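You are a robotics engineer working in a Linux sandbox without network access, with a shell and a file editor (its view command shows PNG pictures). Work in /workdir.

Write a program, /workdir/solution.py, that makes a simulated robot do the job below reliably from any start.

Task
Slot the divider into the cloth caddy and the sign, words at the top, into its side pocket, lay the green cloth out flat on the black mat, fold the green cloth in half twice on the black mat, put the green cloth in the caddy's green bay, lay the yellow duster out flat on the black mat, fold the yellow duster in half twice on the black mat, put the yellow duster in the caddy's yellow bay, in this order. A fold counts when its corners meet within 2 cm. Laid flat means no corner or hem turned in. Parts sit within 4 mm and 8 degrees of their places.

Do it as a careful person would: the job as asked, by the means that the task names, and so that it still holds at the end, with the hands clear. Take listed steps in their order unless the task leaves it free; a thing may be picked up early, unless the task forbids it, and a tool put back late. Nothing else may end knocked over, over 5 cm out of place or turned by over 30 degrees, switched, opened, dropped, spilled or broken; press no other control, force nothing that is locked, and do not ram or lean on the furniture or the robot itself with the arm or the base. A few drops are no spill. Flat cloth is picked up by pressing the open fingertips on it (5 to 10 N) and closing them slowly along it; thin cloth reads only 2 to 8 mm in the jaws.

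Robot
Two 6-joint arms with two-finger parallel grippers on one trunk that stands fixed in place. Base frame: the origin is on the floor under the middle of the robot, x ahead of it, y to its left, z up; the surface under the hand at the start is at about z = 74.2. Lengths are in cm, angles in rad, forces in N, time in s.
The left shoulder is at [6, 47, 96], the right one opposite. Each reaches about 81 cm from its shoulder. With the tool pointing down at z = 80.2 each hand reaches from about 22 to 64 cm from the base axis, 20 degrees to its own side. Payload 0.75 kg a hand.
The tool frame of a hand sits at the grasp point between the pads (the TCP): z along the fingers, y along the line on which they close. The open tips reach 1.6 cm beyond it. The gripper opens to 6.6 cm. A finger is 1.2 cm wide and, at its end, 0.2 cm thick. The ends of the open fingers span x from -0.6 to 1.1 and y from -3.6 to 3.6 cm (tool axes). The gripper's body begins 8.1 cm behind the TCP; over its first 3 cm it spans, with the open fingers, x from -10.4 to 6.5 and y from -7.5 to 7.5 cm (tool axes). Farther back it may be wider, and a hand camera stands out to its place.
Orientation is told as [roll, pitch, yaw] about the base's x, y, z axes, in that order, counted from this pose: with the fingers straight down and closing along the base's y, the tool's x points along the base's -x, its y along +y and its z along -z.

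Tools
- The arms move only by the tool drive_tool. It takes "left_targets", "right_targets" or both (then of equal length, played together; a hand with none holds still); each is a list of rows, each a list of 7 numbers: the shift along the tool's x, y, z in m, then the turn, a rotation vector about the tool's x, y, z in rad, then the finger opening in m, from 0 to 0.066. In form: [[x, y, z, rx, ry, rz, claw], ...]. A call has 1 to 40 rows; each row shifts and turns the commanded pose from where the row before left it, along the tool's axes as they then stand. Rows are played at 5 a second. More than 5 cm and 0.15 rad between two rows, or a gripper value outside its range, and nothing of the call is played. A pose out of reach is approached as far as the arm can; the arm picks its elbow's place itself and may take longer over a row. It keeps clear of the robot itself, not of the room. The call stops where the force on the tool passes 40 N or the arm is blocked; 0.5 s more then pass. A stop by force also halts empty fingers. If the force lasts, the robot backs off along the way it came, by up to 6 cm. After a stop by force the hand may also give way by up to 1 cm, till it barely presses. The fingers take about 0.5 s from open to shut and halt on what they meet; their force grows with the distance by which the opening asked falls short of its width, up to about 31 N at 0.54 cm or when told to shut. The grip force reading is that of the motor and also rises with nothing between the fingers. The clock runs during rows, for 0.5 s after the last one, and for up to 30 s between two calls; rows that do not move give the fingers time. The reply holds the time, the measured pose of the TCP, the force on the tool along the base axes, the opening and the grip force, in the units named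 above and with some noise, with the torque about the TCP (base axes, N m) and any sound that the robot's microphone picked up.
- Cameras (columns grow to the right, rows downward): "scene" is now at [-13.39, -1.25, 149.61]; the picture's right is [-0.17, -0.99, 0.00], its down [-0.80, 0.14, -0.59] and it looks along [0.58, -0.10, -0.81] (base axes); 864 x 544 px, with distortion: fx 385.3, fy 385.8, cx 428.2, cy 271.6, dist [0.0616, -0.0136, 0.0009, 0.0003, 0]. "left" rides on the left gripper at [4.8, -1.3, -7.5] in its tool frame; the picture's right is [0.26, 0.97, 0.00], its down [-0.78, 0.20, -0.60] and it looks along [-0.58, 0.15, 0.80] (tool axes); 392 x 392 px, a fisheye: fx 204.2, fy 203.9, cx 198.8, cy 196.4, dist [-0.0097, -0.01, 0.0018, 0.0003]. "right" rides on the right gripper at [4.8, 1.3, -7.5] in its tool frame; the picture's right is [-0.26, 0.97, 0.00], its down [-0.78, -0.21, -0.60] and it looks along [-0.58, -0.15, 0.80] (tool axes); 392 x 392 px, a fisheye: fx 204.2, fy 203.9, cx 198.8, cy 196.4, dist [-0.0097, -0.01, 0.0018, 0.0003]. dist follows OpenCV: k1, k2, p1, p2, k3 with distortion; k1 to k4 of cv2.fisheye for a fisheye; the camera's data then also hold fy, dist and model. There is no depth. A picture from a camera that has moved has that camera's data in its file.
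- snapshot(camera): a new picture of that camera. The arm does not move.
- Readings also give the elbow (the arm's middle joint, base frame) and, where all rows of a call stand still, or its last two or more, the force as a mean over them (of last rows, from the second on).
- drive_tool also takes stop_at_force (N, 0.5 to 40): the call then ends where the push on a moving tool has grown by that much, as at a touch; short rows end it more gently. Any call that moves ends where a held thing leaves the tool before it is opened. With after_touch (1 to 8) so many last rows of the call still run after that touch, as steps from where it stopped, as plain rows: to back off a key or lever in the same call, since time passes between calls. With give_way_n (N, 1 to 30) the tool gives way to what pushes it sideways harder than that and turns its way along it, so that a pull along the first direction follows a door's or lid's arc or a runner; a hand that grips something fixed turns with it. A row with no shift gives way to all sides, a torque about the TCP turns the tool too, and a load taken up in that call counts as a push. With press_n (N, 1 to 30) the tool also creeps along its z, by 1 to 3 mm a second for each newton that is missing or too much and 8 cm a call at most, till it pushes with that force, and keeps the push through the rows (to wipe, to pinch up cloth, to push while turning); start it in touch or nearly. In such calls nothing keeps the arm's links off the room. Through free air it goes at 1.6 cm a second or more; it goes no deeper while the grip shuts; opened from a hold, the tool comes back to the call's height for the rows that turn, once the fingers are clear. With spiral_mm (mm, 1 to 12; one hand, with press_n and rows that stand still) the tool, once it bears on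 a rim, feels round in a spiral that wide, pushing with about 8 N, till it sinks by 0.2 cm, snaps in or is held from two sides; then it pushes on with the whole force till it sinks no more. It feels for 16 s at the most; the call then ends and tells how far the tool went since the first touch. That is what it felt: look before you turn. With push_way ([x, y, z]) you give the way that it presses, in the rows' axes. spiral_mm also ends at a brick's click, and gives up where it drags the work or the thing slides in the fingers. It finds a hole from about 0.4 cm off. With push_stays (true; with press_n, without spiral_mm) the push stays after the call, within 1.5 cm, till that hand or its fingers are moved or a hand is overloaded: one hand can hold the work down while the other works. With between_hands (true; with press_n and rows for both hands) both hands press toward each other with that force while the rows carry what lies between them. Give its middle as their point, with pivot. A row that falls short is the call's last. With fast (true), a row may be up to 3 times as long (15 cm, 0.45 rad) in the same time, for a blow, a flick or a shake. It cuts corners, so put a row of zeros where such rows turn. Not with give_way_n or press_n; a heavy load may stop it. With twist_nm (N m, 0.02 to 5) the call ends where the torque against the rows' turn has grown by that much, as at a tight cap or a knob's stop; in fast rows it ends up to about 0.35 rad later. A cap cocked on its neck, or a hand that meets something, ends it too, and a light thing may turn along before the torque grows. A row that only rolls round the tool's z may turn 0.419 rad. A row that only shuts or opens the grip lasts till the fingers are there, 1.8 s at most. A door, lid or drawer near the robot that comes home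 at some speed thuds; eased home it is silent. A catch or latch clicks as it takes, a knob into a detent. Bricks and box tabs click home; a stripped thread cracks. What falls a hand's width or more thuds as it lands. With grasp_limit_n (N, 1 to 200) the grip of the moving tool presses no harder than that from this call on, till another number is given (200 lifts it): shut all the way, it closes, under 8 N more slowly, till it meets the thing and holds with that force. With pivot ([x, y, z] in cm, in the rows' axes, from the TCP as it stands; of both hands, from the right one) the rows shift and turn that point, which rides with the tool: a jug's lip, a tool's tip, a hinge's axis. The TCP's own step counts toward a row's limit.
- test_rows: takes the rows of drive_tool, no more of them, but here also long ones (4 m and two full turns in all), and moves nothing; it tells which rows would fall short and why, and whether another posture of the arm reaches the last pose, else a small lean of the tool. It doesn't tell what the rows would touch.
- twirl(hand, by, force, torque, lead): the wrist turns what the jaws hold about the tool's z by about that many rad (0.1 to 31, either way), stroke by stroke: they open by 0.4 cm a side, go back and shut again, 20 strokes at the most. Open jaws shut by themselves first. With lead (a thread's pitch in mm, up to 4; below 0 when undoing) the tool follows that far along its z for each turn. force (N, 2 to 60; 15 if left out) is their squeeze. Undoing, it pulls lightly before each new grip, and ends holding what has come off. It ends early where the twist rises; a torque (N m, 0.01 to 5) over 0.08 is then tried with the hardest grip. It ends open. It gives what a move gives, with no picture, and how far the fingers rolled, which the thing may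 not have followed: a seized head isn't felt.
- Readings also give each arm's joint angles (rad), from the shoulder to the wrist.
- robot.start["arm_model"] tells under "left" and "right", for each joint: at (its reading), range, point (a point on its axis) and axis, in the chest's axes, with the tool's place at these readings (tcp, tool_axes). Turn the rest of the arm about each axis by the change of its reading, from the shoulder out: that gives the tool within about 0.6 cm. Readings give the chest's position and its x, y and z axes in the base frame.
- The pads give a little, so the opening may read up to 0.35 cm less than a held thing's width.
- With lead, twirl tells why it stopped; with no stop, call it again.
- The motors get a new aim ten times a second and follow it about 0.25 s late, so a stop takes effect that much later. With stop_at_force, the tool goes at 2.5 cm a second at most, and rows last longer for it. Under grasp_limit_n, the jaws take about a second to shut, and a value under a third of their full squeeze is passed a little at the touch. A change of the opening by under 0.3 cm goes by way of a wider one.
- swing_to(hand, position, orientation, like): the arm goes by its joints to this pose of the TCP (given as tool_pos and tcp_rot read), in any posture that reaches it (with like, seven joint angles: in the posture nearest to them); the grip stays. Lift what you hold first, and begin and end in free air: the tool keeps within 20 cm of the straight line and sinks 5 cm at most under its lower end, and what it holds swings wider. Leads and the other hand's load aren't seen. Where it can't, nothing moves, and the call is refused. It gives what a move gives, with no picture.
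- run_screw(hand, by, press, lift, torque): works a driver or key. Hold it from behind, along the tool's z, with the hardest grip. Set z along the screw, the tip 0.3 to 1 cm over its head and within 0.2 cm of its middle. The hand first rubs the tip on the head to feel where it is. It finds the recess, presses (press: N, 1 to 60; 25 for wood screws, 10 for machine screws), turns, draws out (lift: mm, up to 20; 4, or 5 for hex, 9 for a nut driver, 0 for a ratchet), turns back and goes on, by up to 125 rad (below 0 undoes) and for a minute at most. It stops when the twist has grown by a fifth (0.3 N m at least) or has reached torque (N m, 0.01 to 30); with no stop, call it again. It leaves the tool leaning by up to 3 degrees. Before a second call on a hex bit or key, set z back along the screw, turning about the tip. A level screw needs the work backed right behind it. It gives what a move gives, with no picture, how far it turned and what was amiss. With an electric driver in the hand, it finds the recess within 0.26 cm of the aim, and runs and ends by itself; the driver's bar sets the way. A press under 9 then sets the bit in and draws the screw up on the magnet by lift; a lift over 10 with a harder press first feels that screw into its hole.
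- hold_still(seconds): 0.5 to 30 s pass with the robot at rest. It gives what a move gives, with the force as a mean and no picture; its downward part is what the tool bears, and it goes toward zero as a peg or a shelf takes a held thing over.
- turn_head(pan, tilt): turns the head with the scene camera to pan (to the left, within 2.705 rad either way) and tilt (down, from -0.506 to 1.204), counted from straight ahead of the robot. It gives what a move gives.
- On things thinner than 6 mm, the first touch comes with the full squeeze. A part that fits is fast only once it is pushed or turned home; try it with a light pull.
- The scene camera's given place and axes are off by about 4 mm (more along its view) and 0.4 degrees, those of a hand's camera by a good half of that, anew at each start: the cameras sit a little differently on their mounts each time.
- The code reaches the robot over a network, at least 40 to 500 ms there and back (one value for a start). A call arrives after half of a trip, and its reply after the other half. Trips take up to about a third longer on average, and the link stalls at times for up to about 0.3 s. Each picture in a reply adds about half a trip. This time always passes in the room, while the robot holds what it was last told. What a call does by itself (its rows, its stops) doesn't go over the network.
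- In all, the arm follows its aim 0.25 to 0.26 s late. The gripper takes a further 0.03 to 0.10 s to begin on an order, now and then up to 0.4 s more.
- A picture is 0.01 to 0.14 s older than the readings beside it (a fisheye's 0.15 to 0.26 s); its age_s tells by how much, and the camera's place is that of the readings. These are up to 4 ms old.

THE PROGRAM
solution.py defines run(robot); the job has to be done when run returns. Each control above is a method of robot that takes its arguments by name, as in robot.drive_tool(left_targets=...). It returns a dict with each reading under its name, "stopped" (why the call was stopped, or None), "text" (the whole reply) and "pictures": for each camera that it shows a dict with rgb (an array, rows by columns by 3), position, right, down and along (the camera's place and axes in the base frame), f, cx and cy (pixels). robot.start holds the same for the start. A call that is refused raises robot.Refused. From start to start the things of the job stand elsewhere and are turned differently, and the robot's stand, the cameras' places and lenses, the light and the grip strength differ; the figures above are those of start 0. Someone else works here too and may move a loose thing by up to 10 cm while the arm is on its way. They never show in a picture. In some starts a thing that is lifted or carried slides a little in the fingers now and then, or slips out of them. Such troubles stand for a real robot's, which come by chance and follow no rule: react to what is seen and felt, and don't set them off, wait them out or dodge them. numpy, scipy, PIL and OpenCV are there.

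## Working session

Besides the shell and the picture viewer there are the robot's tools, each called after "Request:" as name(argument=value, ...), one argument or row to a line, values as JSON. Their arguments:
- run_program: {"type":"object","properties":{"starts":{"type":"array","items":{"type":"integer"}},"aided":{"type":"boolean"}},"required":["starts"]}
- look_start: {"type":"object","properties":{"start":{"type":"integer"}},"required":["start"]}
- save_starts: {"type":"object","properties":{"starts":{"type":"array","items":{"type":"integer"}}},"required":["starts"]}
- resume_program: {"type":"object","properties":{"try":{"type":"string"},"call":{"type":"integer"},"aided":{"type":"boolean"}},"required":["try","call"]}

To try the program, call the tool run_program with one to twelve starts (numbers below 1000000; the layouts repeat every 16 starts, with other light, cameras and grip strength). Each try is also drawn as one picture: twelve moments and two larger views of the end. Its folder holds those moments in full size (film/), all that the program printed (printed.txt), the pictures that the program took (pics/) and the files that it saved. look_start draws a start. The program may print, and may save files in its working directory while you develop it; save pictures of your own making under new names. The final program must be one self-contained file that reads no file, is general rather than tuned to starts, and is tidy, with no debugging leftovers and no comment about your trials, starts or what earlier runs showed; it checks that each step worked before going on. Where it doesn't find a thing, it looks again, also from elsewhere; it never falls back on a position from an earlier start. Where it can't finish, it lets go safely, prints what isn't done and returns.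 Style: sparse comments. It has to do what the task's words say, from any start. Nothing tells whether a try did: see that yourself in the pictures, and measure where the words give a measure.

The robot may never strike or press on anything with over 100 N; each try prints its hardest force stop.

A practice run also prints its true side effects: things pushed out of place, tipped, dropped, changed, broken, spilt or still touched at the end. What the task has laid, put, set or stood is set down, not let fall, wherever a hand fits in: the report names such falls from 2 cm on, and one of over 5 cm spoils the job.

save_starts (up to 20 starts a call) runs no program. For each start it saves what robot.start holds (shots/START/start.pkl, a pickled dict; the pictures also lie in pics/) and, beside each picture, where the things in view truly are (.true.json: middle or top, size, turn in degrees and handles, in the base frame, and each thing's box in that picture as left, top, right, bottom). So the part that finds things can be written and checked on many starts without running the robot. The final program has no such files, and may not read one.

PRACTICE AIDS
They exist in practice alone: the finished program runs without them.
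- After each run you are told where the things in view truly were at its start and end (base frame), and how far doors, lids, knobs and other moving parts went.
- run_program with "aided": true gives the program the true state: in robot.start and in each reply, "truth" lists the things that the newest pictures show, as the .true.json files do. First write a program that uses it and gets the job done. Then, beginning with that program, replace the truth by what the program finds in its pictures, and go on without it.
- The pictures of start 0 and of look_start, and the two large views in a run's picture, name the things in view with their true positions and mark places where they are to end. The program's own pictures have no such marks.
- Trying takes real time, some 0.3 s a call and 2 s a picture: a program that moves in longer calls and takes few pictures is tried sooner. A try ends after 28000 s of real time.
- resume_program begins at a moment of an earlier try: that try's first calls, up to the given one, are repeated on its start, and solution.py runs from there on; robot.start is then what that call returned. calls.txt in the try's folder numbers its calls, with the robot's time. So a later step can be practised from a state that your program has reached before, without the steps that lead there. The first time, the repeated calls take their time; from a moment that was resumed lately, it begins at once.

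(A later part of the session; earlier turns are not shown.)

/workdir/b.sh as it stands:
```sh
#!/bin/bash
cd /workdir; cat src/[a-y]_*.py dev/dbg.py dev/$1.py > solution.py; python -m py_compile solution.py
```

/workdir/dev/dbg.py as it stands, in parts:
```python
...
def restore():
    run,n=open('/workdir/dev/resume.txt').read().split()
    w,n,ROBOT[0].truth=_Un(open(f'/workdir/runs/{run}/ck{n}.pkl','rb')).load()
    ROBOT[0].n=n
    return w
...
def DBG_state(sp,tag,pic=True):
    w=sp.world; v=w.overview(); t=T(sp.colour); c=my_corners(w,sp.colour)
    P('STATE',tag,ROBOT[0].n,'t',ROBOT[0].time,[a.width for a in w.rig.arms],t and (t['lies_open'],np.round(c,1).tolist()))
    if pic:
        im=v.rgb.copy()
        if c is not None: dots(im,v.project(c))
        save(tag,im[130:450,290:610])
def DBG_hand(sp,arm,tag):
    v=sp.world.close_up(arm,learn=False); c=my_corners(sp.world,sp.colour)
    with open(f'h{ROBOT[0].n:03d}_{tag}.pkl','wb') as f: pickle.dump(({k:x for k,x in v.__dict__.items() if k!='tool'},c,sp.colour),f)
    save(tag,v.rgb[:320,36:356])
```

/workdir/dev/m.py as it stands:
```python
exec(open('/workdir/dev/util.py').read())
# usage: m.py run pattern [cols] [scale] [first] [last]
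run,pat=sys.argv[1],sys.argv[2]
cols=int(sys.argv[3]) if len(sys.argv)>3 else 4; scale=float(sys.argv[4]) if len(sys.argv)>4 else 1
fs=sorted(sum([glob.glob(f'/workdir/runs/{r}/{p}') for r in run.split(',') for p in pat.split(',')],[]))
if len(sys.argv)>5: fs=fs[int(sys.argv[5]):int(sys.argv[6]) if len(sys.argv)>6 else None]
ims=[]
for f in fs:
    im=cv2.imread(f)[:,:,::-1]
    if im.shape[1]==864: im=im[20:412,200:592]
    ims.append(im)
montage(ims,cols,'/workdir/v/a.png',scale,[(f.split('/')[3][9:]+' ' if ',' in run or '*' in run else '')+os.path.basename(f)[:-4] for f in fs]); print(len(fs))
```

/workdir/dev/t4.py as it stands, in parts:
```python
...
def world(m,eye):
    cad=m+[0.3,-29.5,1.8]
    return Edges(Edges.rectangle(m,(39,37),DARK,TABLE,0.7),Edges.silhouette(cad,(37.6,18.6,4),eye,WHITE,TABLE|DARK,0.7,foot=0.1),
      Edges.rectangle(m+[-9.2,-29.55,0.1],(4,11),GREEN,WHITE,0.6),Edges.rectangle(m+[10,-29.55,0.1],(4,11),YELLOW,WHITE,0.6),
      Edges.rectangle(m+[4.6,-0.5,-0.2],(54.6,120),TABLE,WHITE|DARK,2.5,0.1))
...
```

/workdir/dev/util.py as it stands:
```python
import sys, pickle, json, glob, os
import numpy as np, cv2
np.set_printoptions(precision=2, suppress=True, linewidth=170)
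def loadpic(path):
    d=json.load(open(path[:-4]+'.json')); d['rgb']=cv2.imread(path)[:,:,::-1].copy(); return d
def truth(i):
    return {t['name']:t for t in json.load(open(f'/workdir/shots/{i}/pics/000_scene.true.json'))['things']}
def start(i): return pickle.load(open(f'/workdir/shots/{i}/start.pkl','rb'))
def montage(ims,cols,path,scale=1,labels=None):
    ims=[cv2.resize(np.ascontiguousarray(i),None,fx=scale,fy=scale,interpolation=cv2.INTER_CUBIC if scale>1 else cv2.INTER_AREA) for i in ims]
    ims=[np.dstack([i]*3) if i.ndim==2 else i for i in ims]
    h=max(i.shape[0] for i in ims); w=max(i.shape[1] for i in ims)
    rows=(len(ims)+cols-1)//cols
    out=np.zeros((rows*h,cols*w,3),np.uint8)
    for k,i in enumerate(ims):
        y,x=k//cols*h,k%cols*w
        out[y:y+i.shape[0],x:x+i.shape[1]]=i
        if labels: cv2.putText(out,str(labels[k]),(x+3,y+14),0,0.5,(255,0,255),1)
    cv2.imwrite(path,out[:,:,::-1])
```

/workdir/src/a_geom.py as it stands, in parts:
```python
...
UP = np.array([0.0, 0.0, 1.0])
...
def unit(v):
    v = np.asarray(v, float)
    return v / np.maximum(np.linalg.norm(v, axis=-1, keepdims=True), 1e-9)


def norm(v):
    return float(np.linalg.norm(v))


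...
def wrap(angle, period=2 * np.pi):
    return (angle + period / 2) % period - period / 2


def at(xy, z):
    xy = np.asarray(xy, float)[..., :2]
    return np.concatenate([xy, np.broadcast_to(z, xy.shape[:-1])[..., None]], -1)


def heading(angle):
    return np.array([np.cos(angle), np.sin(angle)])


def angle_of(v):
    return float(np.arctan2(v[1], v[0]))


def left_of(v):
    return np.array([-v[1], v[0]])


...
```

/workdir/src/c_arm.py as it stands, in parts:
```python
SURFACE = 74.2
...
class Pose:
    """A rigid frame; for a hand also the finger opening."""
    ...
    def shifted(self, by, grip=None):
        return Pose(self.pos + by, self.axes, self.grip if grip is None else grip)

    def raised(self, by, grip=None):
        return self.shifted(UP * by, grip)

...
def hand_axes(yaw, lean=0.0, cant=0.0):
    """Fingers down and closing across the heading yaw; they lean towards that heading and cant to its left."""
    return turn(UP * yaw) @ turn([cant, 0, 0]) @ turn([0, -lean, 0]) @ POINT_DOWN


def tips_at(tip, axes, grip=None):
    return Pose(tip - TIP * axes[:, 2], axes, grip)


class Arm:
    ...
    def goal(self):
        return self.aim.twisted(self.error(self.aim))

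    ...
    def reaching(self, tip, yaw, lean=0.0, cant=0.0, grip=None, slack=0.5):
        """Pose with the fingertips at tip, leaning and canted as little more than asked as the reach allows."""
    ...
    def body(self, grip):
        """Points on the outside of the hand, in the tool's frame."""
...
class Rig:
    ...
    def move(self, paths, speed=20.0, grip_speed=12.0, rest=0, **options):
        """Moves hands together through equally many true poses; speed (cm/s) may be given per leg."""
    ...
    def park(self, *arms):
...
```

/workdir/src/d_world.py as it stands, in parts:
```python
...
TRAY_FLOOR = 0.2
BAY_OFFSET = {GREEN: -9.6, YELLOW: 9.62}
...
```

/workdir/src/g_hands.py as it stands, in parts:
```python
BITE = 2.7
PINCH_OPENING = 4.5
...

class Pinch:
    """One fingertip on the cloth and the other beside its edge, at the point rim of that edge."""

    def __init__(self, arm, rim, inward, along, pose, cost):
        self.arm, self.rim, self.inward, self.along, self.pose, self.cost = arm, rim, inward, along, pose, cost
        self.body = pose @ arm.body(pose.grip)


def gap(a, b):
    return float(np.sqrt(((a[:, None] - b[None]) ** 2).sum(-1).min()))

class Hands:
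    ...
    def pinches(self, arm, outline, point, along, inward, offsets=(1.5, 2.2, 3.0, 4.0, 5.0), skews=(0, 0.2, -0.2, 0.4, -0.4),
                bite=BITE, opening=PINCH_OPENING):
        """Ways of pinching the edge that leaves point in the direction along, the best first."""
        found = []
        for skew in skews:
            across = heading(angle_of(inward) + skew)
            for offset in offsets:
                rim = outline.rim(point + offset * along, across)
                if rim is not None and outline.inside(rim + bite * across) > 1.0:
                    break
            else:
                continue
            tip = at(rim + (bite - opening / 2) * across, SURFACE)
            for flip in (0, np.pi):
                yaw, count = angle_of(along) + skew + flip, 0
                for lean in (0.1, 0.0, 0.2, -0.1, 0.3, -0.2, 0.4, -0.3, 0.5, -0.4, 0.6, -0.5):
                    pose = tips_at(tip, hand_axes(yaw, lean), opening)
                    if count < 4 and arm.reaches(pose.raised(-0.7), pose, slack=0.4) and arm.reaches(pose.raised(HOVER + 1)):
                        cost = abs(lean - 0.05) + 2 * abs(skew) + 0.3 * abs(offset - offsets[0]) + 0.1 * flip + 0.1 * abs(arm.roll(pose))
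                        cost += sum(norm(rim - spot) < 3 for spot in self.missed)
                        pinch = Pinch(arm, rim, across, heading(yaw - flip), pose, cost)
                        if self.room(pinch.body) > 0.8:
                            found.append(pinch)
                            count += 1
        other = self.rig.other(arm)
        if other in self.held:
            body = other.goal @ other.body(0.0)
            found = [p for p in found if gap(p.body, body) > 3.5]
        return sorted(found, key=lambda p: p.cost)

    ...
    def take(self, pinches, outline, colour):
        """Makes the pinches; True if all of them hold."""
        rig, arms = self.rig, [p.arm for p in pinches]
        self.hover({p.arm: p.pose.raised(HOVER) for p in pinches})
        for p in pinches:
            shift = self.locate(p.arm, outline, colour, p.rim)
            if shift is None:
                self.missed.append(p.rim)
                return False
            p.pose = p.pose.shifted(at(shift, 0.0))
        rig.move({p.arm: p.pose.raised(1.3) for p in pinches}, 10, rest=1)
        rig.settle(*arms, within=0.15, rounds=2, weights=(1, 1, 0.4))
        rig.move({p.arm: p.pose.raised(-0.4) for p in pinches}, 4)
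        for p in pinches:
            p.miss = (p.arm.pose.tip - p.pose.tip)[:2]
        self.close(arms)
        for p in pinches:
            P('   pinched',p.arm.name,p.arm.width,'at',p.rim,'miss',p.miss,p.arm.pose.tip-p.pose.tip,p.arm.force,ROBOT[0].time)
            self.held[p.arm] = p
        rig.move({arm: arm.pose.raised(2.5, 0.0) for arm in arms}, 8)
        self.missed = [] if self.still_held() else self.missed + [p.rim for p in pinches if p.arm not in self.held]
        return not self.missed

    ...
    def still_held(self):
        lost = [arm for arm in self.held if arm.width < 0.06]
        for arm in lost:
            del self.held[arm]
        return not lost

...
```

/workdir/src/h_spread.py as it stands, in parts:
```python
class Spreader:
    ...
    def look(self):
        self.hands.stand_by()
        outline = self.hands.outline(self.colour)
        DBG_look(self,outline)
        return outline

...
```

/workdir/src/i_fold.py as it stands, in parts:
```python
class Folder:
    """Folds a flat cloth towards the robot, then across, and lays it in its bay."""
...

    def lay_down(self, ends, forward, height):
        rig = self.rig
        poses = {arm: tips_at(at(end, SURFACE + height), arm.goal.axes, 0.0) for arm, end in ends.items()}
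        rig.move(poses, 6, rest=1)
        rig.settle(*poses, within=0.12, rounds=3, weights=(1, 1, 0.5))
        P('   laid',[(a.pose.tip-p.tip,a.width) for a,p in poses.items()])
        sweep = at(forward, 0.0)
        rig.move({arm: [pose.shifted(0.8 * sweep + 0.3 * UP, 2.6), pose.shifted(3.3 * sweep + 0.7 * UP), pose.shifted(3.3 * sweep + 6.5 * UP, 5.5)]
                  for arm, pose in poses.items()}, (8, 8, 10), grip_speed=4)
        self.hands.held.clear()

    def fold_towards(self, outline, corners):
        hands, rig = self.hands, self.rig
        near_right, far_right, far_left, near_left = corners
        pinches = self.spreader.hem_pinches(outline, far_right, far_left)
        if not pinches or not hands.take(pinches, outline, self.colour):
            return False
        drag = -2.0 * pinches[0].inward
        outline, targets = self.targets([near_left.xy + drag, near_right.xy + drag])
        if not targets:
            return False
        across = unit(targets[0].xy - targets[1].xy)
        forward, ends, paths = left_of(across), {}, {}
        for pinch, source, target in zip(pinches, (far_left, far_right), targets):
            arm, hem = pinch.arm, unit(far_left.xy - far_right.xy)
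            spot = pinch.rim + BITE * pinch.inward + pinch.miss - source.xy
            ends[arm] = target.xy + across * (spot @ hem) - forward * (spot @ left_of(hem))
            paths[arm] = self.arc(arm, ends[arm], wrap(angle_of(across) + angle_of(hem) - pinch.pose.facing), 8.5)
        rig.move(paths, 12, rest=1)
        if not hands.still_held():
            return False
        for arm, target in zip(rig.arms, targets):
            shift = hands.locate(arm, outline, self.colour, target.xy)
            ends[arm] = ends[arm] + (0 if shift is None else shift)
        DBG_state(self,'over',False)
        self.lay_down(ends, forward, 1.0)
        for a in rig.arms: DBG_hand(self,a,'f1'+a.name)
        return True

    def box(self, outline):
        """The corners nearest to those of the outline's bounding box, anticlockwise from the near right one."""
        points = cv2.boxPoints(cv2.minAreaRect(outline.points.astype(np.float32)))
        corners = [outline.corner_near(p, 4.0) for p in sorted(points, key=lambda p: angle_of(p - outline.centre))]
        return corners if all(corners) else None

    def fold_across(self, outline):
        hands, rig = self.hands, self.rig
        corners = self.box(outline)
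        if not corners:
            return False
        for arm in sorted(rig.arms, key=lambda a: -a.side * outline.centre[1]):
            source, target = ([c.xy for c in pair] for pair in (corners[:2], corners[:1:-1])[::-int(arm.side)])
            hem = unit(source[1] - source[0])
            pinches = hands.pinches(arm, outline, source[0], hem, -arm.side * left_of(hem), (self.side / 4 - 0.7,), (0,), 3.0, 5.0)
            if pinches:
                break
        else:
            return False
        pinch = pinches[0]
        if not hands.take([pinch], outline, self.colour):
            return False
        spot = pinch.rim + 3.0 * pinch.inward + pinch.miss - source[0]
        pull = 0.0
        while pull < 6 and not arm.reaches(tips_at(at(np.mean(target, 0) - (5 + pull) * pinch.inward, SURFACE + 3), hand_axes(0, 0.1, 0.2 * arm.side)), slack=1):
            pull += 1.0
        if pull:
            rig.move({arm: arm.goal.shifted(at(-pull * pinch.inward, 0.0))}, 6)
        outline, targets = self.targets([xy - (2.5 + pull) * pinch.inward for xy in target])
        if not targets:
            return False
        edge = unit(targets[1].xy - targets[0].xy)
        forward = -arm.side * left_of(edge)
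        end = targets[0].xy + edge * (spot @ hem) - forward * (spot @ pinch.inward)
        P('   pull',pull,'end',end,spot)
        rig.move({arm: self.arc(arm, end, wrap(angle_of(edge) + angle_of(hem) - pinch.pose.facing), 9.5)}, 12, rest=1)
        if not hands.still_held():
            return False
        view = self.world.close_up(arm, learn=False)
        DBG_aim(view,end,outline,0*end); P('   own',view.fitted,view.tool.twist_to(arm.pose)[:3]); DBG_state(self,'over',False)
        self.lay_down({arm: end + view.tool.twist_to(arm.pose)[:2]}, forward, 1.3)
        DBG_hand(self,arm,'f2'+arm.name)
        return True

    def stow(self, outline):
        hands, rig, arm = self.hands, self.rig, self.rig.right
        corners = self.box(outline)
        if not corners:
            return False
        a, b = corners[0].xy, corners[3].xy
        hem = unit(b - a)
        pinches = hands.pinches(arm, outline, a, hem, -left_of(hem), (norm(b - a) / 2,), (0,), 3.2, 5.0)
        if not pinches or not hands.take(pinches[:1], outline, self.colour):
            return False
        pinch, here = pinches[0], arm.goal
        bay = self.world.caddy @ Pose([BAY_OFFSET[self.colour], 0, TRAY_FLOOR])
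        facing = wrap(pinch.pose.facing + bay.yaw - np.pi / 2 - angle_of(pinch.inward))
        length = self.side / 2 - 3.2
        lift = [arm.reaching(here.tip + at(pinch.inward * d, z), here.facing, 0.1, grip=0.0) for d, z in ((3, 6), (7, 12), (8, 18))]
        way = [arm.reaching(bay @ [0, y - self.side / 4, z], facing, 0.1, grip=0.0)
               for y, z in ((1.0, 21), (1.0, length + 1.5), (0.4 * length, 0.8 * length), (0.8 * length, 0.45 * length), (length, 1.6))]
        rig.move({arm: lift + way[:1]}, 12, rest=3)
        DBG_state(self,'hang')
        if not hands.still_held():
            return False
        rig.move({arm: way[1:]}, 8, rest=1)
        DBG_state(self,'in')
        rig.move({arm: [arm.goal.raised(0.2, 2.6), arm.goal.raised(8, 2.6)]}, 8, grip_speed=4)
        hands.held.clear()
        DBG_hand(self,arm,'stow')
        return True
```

View /workdir/v/a.png

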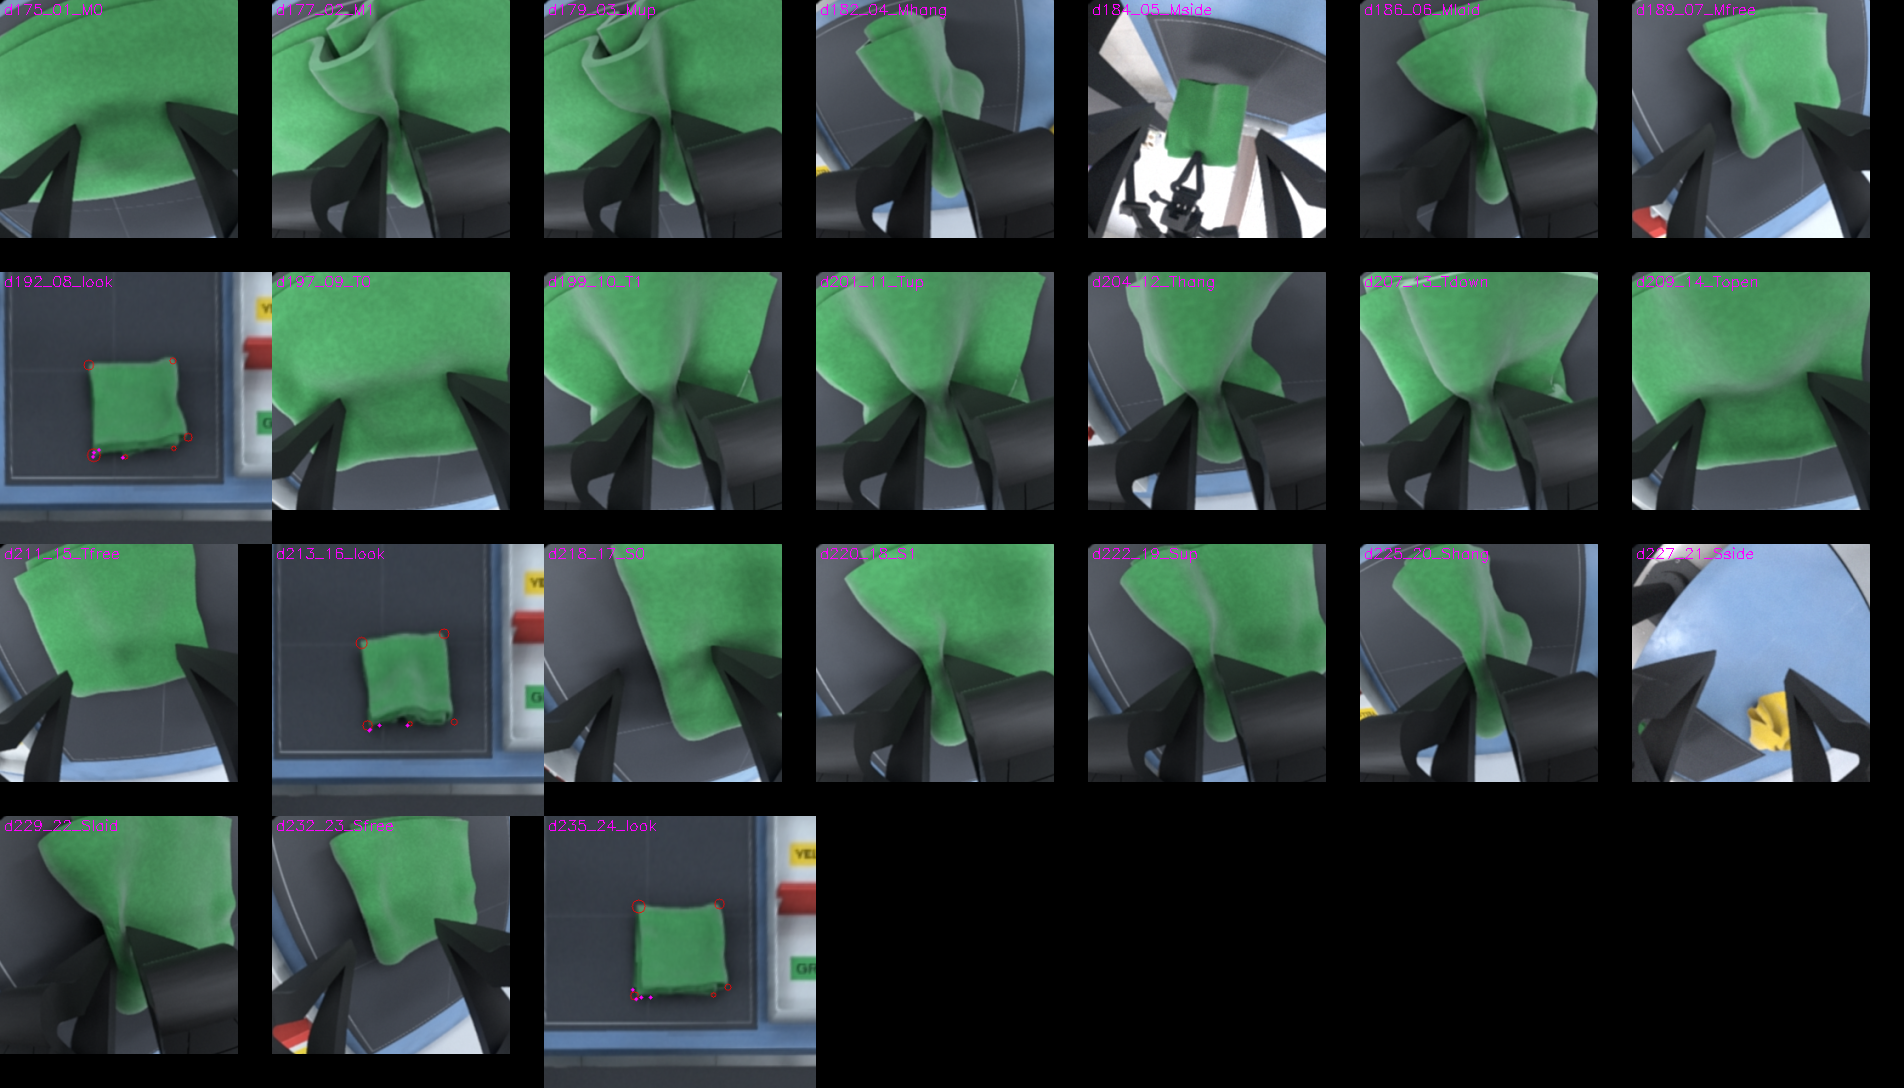

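```bash
cd /workdir; python - <<'E'
p='src/g_hands.py'; s=open(p).read()
a=s.index("class Pinch"); b=s.index("def gap")
s=s[:a]+'''class Pinch:
    """One fingertip on the cloth, bite inside the point rim of its edge, and the other beside that edge."""

    def __init__(self, arm, rim, inward, along, bite, pose, cost):
        self.arm, self.rim, self.inward, self.along, self.pose, self.cost = arm, rim, inward, along, pose, cost
        self.spot = rim + bite * inward
        self.body = pose @ arm.body(pose.grip)


'''+s[b:]
s=s.replace("bite=BITE, opening=PINCH_OPENING):","bite=BITE, opening=PINCH_OPENING, step=0.0):")
s=s.replace("tip = at(rim + (bite - opening / 2) * across, SURFACE)","tip = at(rim + (bite - opening / 2) * across, SURFACE + step / 2)")
s=s.replace("pose = tips_at(tip, hand_axes(yaw, lean), opening)","pose = tips_at(tip, hand_axes(yaw, lean, step / opening * (left_of(heading(yaw)) @ across)), opening)")
s=s.replace("Pinch(arm, rim, across, heading(yaw - flip), pose, cost)","Pinch(arm, rim, across, heading(yaw - flip), bite, pose, cost)")
s=s.replace("            p.miss = (p.arm.pose.tip - p.pose.tip)[:2]\n","            p.miss = (p.arm.pose.tip - p.pose.tip)[:2]\n            p.spot = p.spot + p.miss\n")
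open(p,'w').write(s)

p='src/i_fold.py'; s=open(p).read()
a=s.index("        sweep = at(forward"); b=s.index("    def fold_towards")
s=s[:a]+'''        self.release(poses)

    def release(self, poses, opening=3.0):
        """Opens the hands without lowering a fingertip and draws them back along the fingers."""
        paths = {}
        for arm, pose in poses.items():
            opened = pose.raised(0.15 + abs(pose.axes[2, 1]) * opening / 2, opening)
            paths[arm] = [opened, opened.shifted(-3 * pose.axes[:, 2]), opened.shifted(-4 * pose.axes[:, 2] + 2.5 * UP, opening + 1.5)]
        self.rig.move(paths, 8, grip_speed=4)
        self.hands.held.clear()

'''+s[b:]
s=s.replace("spot = pinch.rim + BITE * pinch.inward + pinch.miss - source.xy","spot = pinch.spot - source.xy")
s=s.replace("self.lay_down(ends, forward, 1.0)","self.lay_down(ends, 1.1)").replace("def lay_down(self, ends, forward, height)","def lay_down(self, ends, height)")
s=s.replace("[:2]}, forward, 1.3)","[:2]}, 1.6)")
s=s.replace("(self.side / 4 - 0.7,), (0,), 3.0, 5.0)","(X['off'],), (0,), X['bite'], X['bite'] + 1.8, 0.5)")
s=s.replace("spot = pinch.rim + 3.0 * pinch.inward + pinch.miss - source[0]","spot = pinch.spot - source[0]")
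s=s.replace("np.mean(target, 0) - (5 + pull) * pinch.inward, SURFACE + 3), hand_axes(0, 0.1, 0.2 * arm.side))","target[0] + X['off'] * hem - (4 + pull) * pinch.inward, SURFACE + 3), hand_axes(0, 0.1, 0.2 * arm.side))")
s=s.replace("xy - (2.5 + pull)","xy - (1.2 + pull)")
a=s.index("    def stow")
s=s[:a]+'''    def stow(self, outline, side):
        """side is 1 if the loose corners lie on the left."""
        hands, rig, arm = self.hands, self.rig, self.rig.right
        corners = self.box(outline)
        if not corners:
            return False
        a, b = [corners[3].xy, corners[0].xy][::side]
        hem = unit(b - a)
        pinches = hands.pinches(arm, outline, a, hem, side * left_of(hem), (X['soff'],), (0,), X['sbite'], X['sbite'] + 1.8, X['step'])
        if not pinches or not hands.take(pinches[:1], outline, self.colour):
            return False
        pinch, here = pinches[0], arm.goal
        bay = self.world.caddy @ Pose([BAY_OFFSET[self.colour], 0, TRAY_FLOOR])
        facing = wrap(pinch.pose.facing + bay.yaw - np.pi / 2 - angle_of(pinch.inward))
        length = self.side / 2 - X['sbite'] + 0.5
        aside = side * (norm(b - a) / 2 - X['soff'])
        lift = [arm.reaching(here.tip + at(pinch.inward * d, z), here.facing, 0.1, grip=0.0) for d, z in ((3, 6), (7, 12), (8, 18))]
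        way = [arm.reaching(bay @ [aside, y - self.side / 4, z], facing, 0.1, grip=0.0)
               for y, z in ((1.0, 21), (0.5, length + 2.5), (0.4 * length, 0.85 * length), (0.8 * length, 0.5 * length), (length, 1.6))]
        rig.move({arm: lift + way[:1]}, 12, rest=3)
        DBG_state(self,'hang')
        if not hands.still_held():
            return False
        rig.move({arm: way[1:]}, 8, rest=1)
        DBG_state(self,'in'); DBG_hand(self,arm,'in')
        rig.move({arm: [arm.goal.raised(0.2, 3.0), arm.goal.raised(8, 3.0)]}, 8, grip_speed=4)
        hands.held.clear()
        DBG_hand(self,arm,'stow')
        return True
'''
s=s.replace("        DBG_hand(self,arm,'f2'+arm.name)\n        return True","        DBG_hand(self,arm,'f2'+arm.name)\n        return -int(arm.side)")
open(p,'w').write(s)
p='dev/dbg.py'; s=open(p).read()
s=s.replace("t and (t['lies_open'],np.round(c,1).tolist()))","t and (t['lies_open'],np.round(c,1).tolist()),'spread',c is not None and round(max(norm(a-b) for a in c for b in c),1))")
open(p,'w').write(s)
E
cat > dev/p_e.py <<'E'
X=dict(off=2.5,bite=3.2,soff=3.5,sbite=4.0,step=1.0)
@guarded
def run(robot):
    sp=restore(); f=Folder(sp); h=sp.hands
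    side=f.fold_across(sp.look())
    f.stow(sp.look(),side); h.rig.park(); DBG_state(sp,'end')
E
./b.sh p_e
```

```text
(no output)
```

Request:
resume_program(
  try="018_start5",
  call=169,
  aided=true,
)

```text
start 5: the program ran to its end; ended at 303 s after 35 calls; force stops 0; side effects: none; picture: runs/021_start5/film.png
truly, at the start (base frame, cm): red divider middle [43.9, -0.2, 76.7], turned -58.0 degrees; white sign middle [56.0, -16.7, 77.7], turned -87.0 degrees; green cloth middle [33.7, 26.4, 76.7], its own corners [[39.6, 34.0, 74.8], [31.0, 29.6, 74.3], [26.1, 21.7, 74.3], [40.2, 34.3, 76.1]], 20% lying open; black mat top [47.7, -6.5, 74.2], turned -90.0 degrees; caddy's green bay top [38.4, -36.0, 74.4], turned -90.0 degrees; yellow duster middle [59.9, 22.6, 75.5], its own corners [[60.9, 30.7, 74.1], [64.0, 18.7, 74.1], [60.6, 22.3, 78.0], [54.4, 32.9, 74.2]], 29% lying open; caddy's yellow bay top [57.6, -36.0, 74.4], turned -90.0 degrees; cloth caddy middle [48.0, -37.0, 76.0], turned -90.0 degrees
truly, at the end (base frame, cm): red divider middle [48.0, -35.8, 76.9], turned -90.0 degrees; white sign middle [48.0, -46.2, 77.9], turned -180.0 degrees; green cloth middle [39.1, -37.5, 75.8], its own corners [[43.9, -29.0, 76.2], [44.4, -28.8, 75.4], [43.4, -30.6, 74.7], [40.0, -28.7, 77.0]], 28% lying open; black mat top [47.7, -6.5, 74.2], turned -90.0 degrees; caddy's green bay top [38.4, -36.0, 74.4], turned -90.0 degrees; yellow duster middle [60.1, 22.5, 75.5], its own corners [[60.9, 30.8, 74.1], [64.3, 18.8, 74.1], [60.4, 22.5, 77.9], [54.4, 32.9, 74.2]], 30% lying open; caddy's yellow bay top [57.6, -36.0, 74.4], turned -90.0 degrees; cloth caddy middle [48.0, -37.0, 76.0], turned -90.0 degrees
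```

```bash
cd /workdir; R=$(ls runs | tail -1); grep -v '^     \[' runs/$R/log.txt | cut -c1-200; python dev/m.py $R 'd*.png' 6 0.85
```

```text
LOOK 170 t 251.2 wall 1 held [] area 0.53 (0.52, [[30.7, -18.3, 75.2], [28.3, 8.8, 75.6], [27.9, 8.8, 74.5], [30.3, -18.8, 74.5]])
   locate right [-0.15  0.15] [ 0.05 -0.02] 174 0.018 1371
   pinched right 0.47 at [ 33.07 -18.13] miss [-0.02  0.18] [-0.09  0.77  0.17] [-1.3  2.5  9.1] 260.8
   targets [array([28.32,  5.62]), array([42.07,  6.96])] [array([27.17,  5.09]), array([41.06,  6.88])]
   pull 3.0 end [30.04  2.3 ] [2.32 3.26]
   own 50 [-0.19  0.02 -0.09]
STATE over 181 t 266.4 [4.5, 0.42] (0.28, [[27.4, 2.3, 79.3], [27.2, 5.0, 75.5], [27.0, 5.2, 74.5], [28.3, 0.7, 79.0]]) spread 6.5
   laid [(array([ 0.04, -0.02, -0.18]), 0.42)]
LOOK 188 t 275.8 wall 48 held [] area 0.28 (0.28, [[27.4, 3.8, 76.1], [27.1, 4.0, 75.3], [26.9, 4.2, 74.5], [26.8, 1.5, 77.2]])
   locate right [-0.75  0.6 ] [-0.15 -0.07] 47 0.051 1360
   pinched right 0.78 at [27.29  1.38] miss [0.15 0.22] [0.87 0.5  0.57] [ 1.  -3.9  7.9] 285.7
STATE hang 197 t 293.6 [4.5, 0.65] (0.16, [[43.7, -41.5, 97.4], [44.1, -40.4, 97.3], [41.3, -29.7, 75.3], [40.9, -40.9, 98.9]]) spread 26.1
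STATE in 199 t 297.9 [4.5, 0.65] (0.25, [[43.7, -32.0, 78.4], [44.2, -30.8, 78.3], [43.2, -29.7, 74.7], [41.1, -31.6, 79.9]]) spread 5.9
STATE end 204 t 303.3 [6.58, 6.6] (0.28, [[43.7, -28.1, 76.2], [44.2, -27.9, 75.4], [43.2, -29.7, 74.7], [39.8, -27.8, 77.0]]) spread 4.7
11
```

View /workdir/v/a.png

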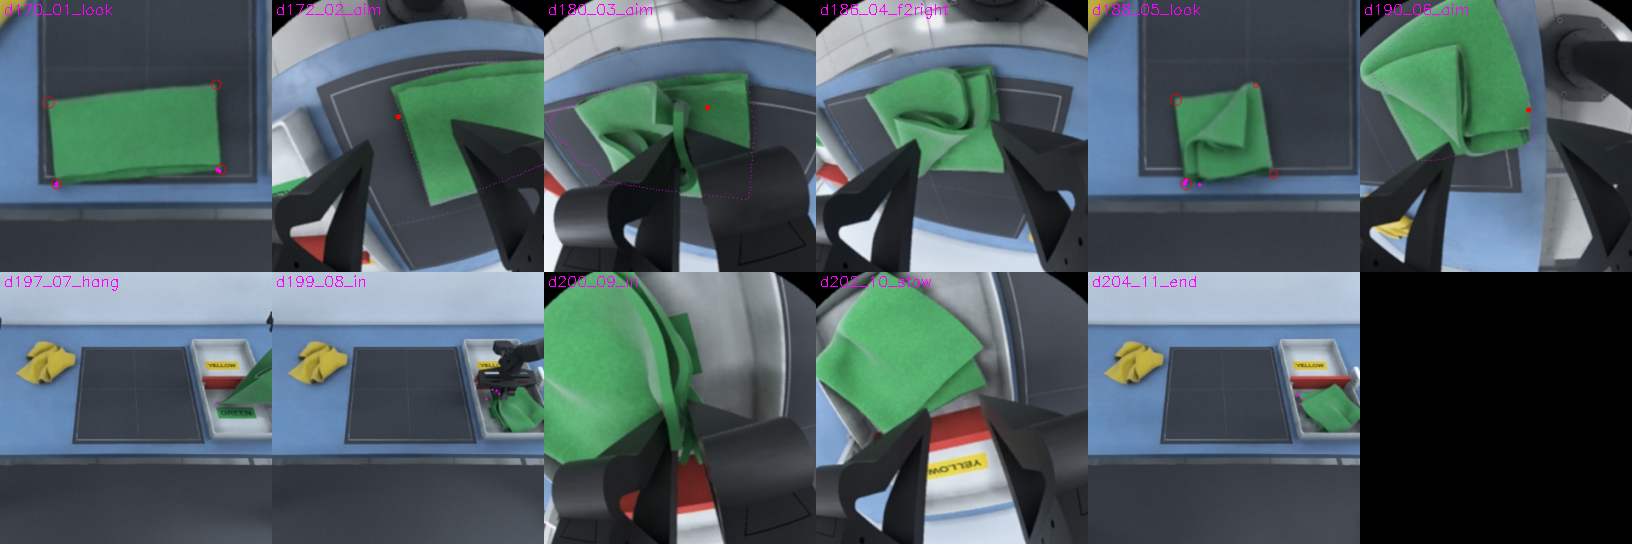

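```bash
cd /workdir; sed -i "s/pinch.pose.facing), 9.5)}/pinch.pose.facing), X['h'])}/" src/i_fold.py
cat > dev/p_e.py <<'E'
X=dict(off=5.5,bite=4.2,h=11.5,soff=4.5,sbite=4.0,step=1.6)
@guarded
def run(robot):
    sp=restore(); f=Folder(sp); h=sp.hands
    side=f.fold_across(sp.look())
    f.stow(sp.look(),side); h.rig.park(); DBG_state(sp,'end')
E
./b.sh p_e; cat > dev/s.sh <<'E'
cd /workdir; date; R=$(ls runs | tail -1); grep -v '^     \[' runs/$R/log.txt | cut -c1-200; python dev/m.py $R 'd*.png' ${1:-6} ${2:-0.8}
E
```

```text
(no output)
```

Request:
resume_program(
  try="018_start5",
  call=169,
  aided=true,
)

```text
start 5: the program ran to its end; ended at 308 s after 36 calls; force stops 0; side effects: none; picture: runs/022_start5/film.png
truly, at the start (base frame, cm): red divider middle [43.9, -0.2, 76.7], turned -58.0 degrees; white sign middle [56.0, -16.7, 77.7], turned -87.0 degrees; green cloth middle [33.7, 26.4, 76.7], its own corners [[39.6, 34.0, 74.8], [31.0, 29.6, 74.3], [26.1, 21.7, 74.3], [40.2, 34.3, 76.1]], 20% lying open; black mat top [47.7, -6.5, 74.2], turned -90.0 degrees; caddy's green bay top [38.4, -36.0, 74.4], turned -90.0 degrees; yellow duster middle [59.9, 22.6, 75.5], its own corners [[60.9, 30.7, 74.1], [64.0, 18.7, 74.1], [60.6, 22.3, 78.0], [54.4, 32.9, 74.2]], 29% lying open; caddy's yellow bay top [57.6, -36.0, 74.4], turned -90.0 degrees; cloth caddy middle [48.0, -37.0, 76.0], turned -90.0 degrees
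truly, at the end (base frame, cm): red divider middle [48.0, -35.8, 76.9], turned -90.0 degrees; white sign middle [48.0, -46.2, 77.9], turned -180.0 degrees; green cloth middle [39.2, -35.5, 75.7], its own corners [[45.1, -29.4, 76.0], [44.3, -28.2, 75.8], [43.7, -27.3, 77.1], [43.4, -28.5, 77.1]], 28% lying open; black mat top [47.7, -6.5, 74.2], turned -90.0 degrees; caddy's green bay top [38.4, -36.0, 74.4], turned -90.0 degrees; yellow duster middle [60.1, 22.5, 75.5], its own corners [[60.9, 30.8, 74.1], [64.3, 18.8, 74.1], [60.4, 22.5, 77.9], [54.4, 32.9, 74.2]], 30% lying open; caddy's yellow bay top [57.6, -36.0, 74.4], turned -90.0 degrees; cloth caddy middle [48.0, -37.0, 76.0], turned -90.0 degrees
```

```bash
bash /workdir/dev/s.sh
```

```text
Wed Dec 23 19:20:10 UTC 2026
LOOK 170 t 251.2 wall 1 held [] area 0.53 (0.52, [[30.7, -18.3, 75.2], [28.3, 8.8, 75.6], [27.9, 8.8, 74.5], [30.3, -18.8, 74.5]])
   locate right [-0.3   0.15] [ 0.03 -0.03] 161 0.008 1427
   pinched right 0.83 at [ 36.04 -17.57] miss [-0.01  0.21] [-0.07  0.77  0.13] [-0.1  1.8  9.2] 265.4
   targets [array([28.37,  4.62]), array([42.12,  5.96])] [array([28.  ,  3.45]), array([41.83,  5.14])]
   pull 4.0 end [34.02 -0.41] [5.25 4.85]
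   own 50 [-0.07  0.01 -0.04]
STATE over 181 t 271.2 [4.5, 0.78] (0.26, [[29.6, -2.7, 78.6], [28.0, 3.3, 75.6], [27.7, 3.3, 74.5], [32.0, -4.3, 77.5]]) spread 9.2
   laid [(array([-0.01, -0.05,  0.15]), 0.81)]
LOOK 189 t 281.3 wall 65 held [] area 0.3 (0.27, [[28.6, 3.1, 75.9], [28.0, 2.4, 75.4], [27.6, 2.3, 74.5], [28.3, 1.7, 77.0]])
   locate right [-0.    0.45] [-0.16  0.05] 65 0.023 1296
   pinched right 0.96 at [27.85 -1.5 ] miss [0.01 0.08] [0.55 0.7  0.17] [-0.2 -3.4  7.9] 291.0
STATE hang 198 t 298.9 [4.5, 0.86] (0.11, [[44.1, -40.7, 98.0], [43.8, -39.7, 98.0], [41.7, -37.5, 95.5], [42.2, -41.2, 99.0]]) spread 5.1
STATE in 200 t 303.2 [4.5, 0.86] (0.24, [[44.0, -30.3, 78.7], [43.7, -29.6, 78.7], [41.5, -28.0, 76.7], [42.3, -31.6, 79.9]]) spread 4.9
STATE end 205 t 308.4 [6.6, 6.58] (0.28, [[44.9, -28.5, 76.0], [44.1, -27.3, 75.8], [43.5, -26.4, 77.1], [43.2, -27.6, 77.1]]) spread 2.8
11
```

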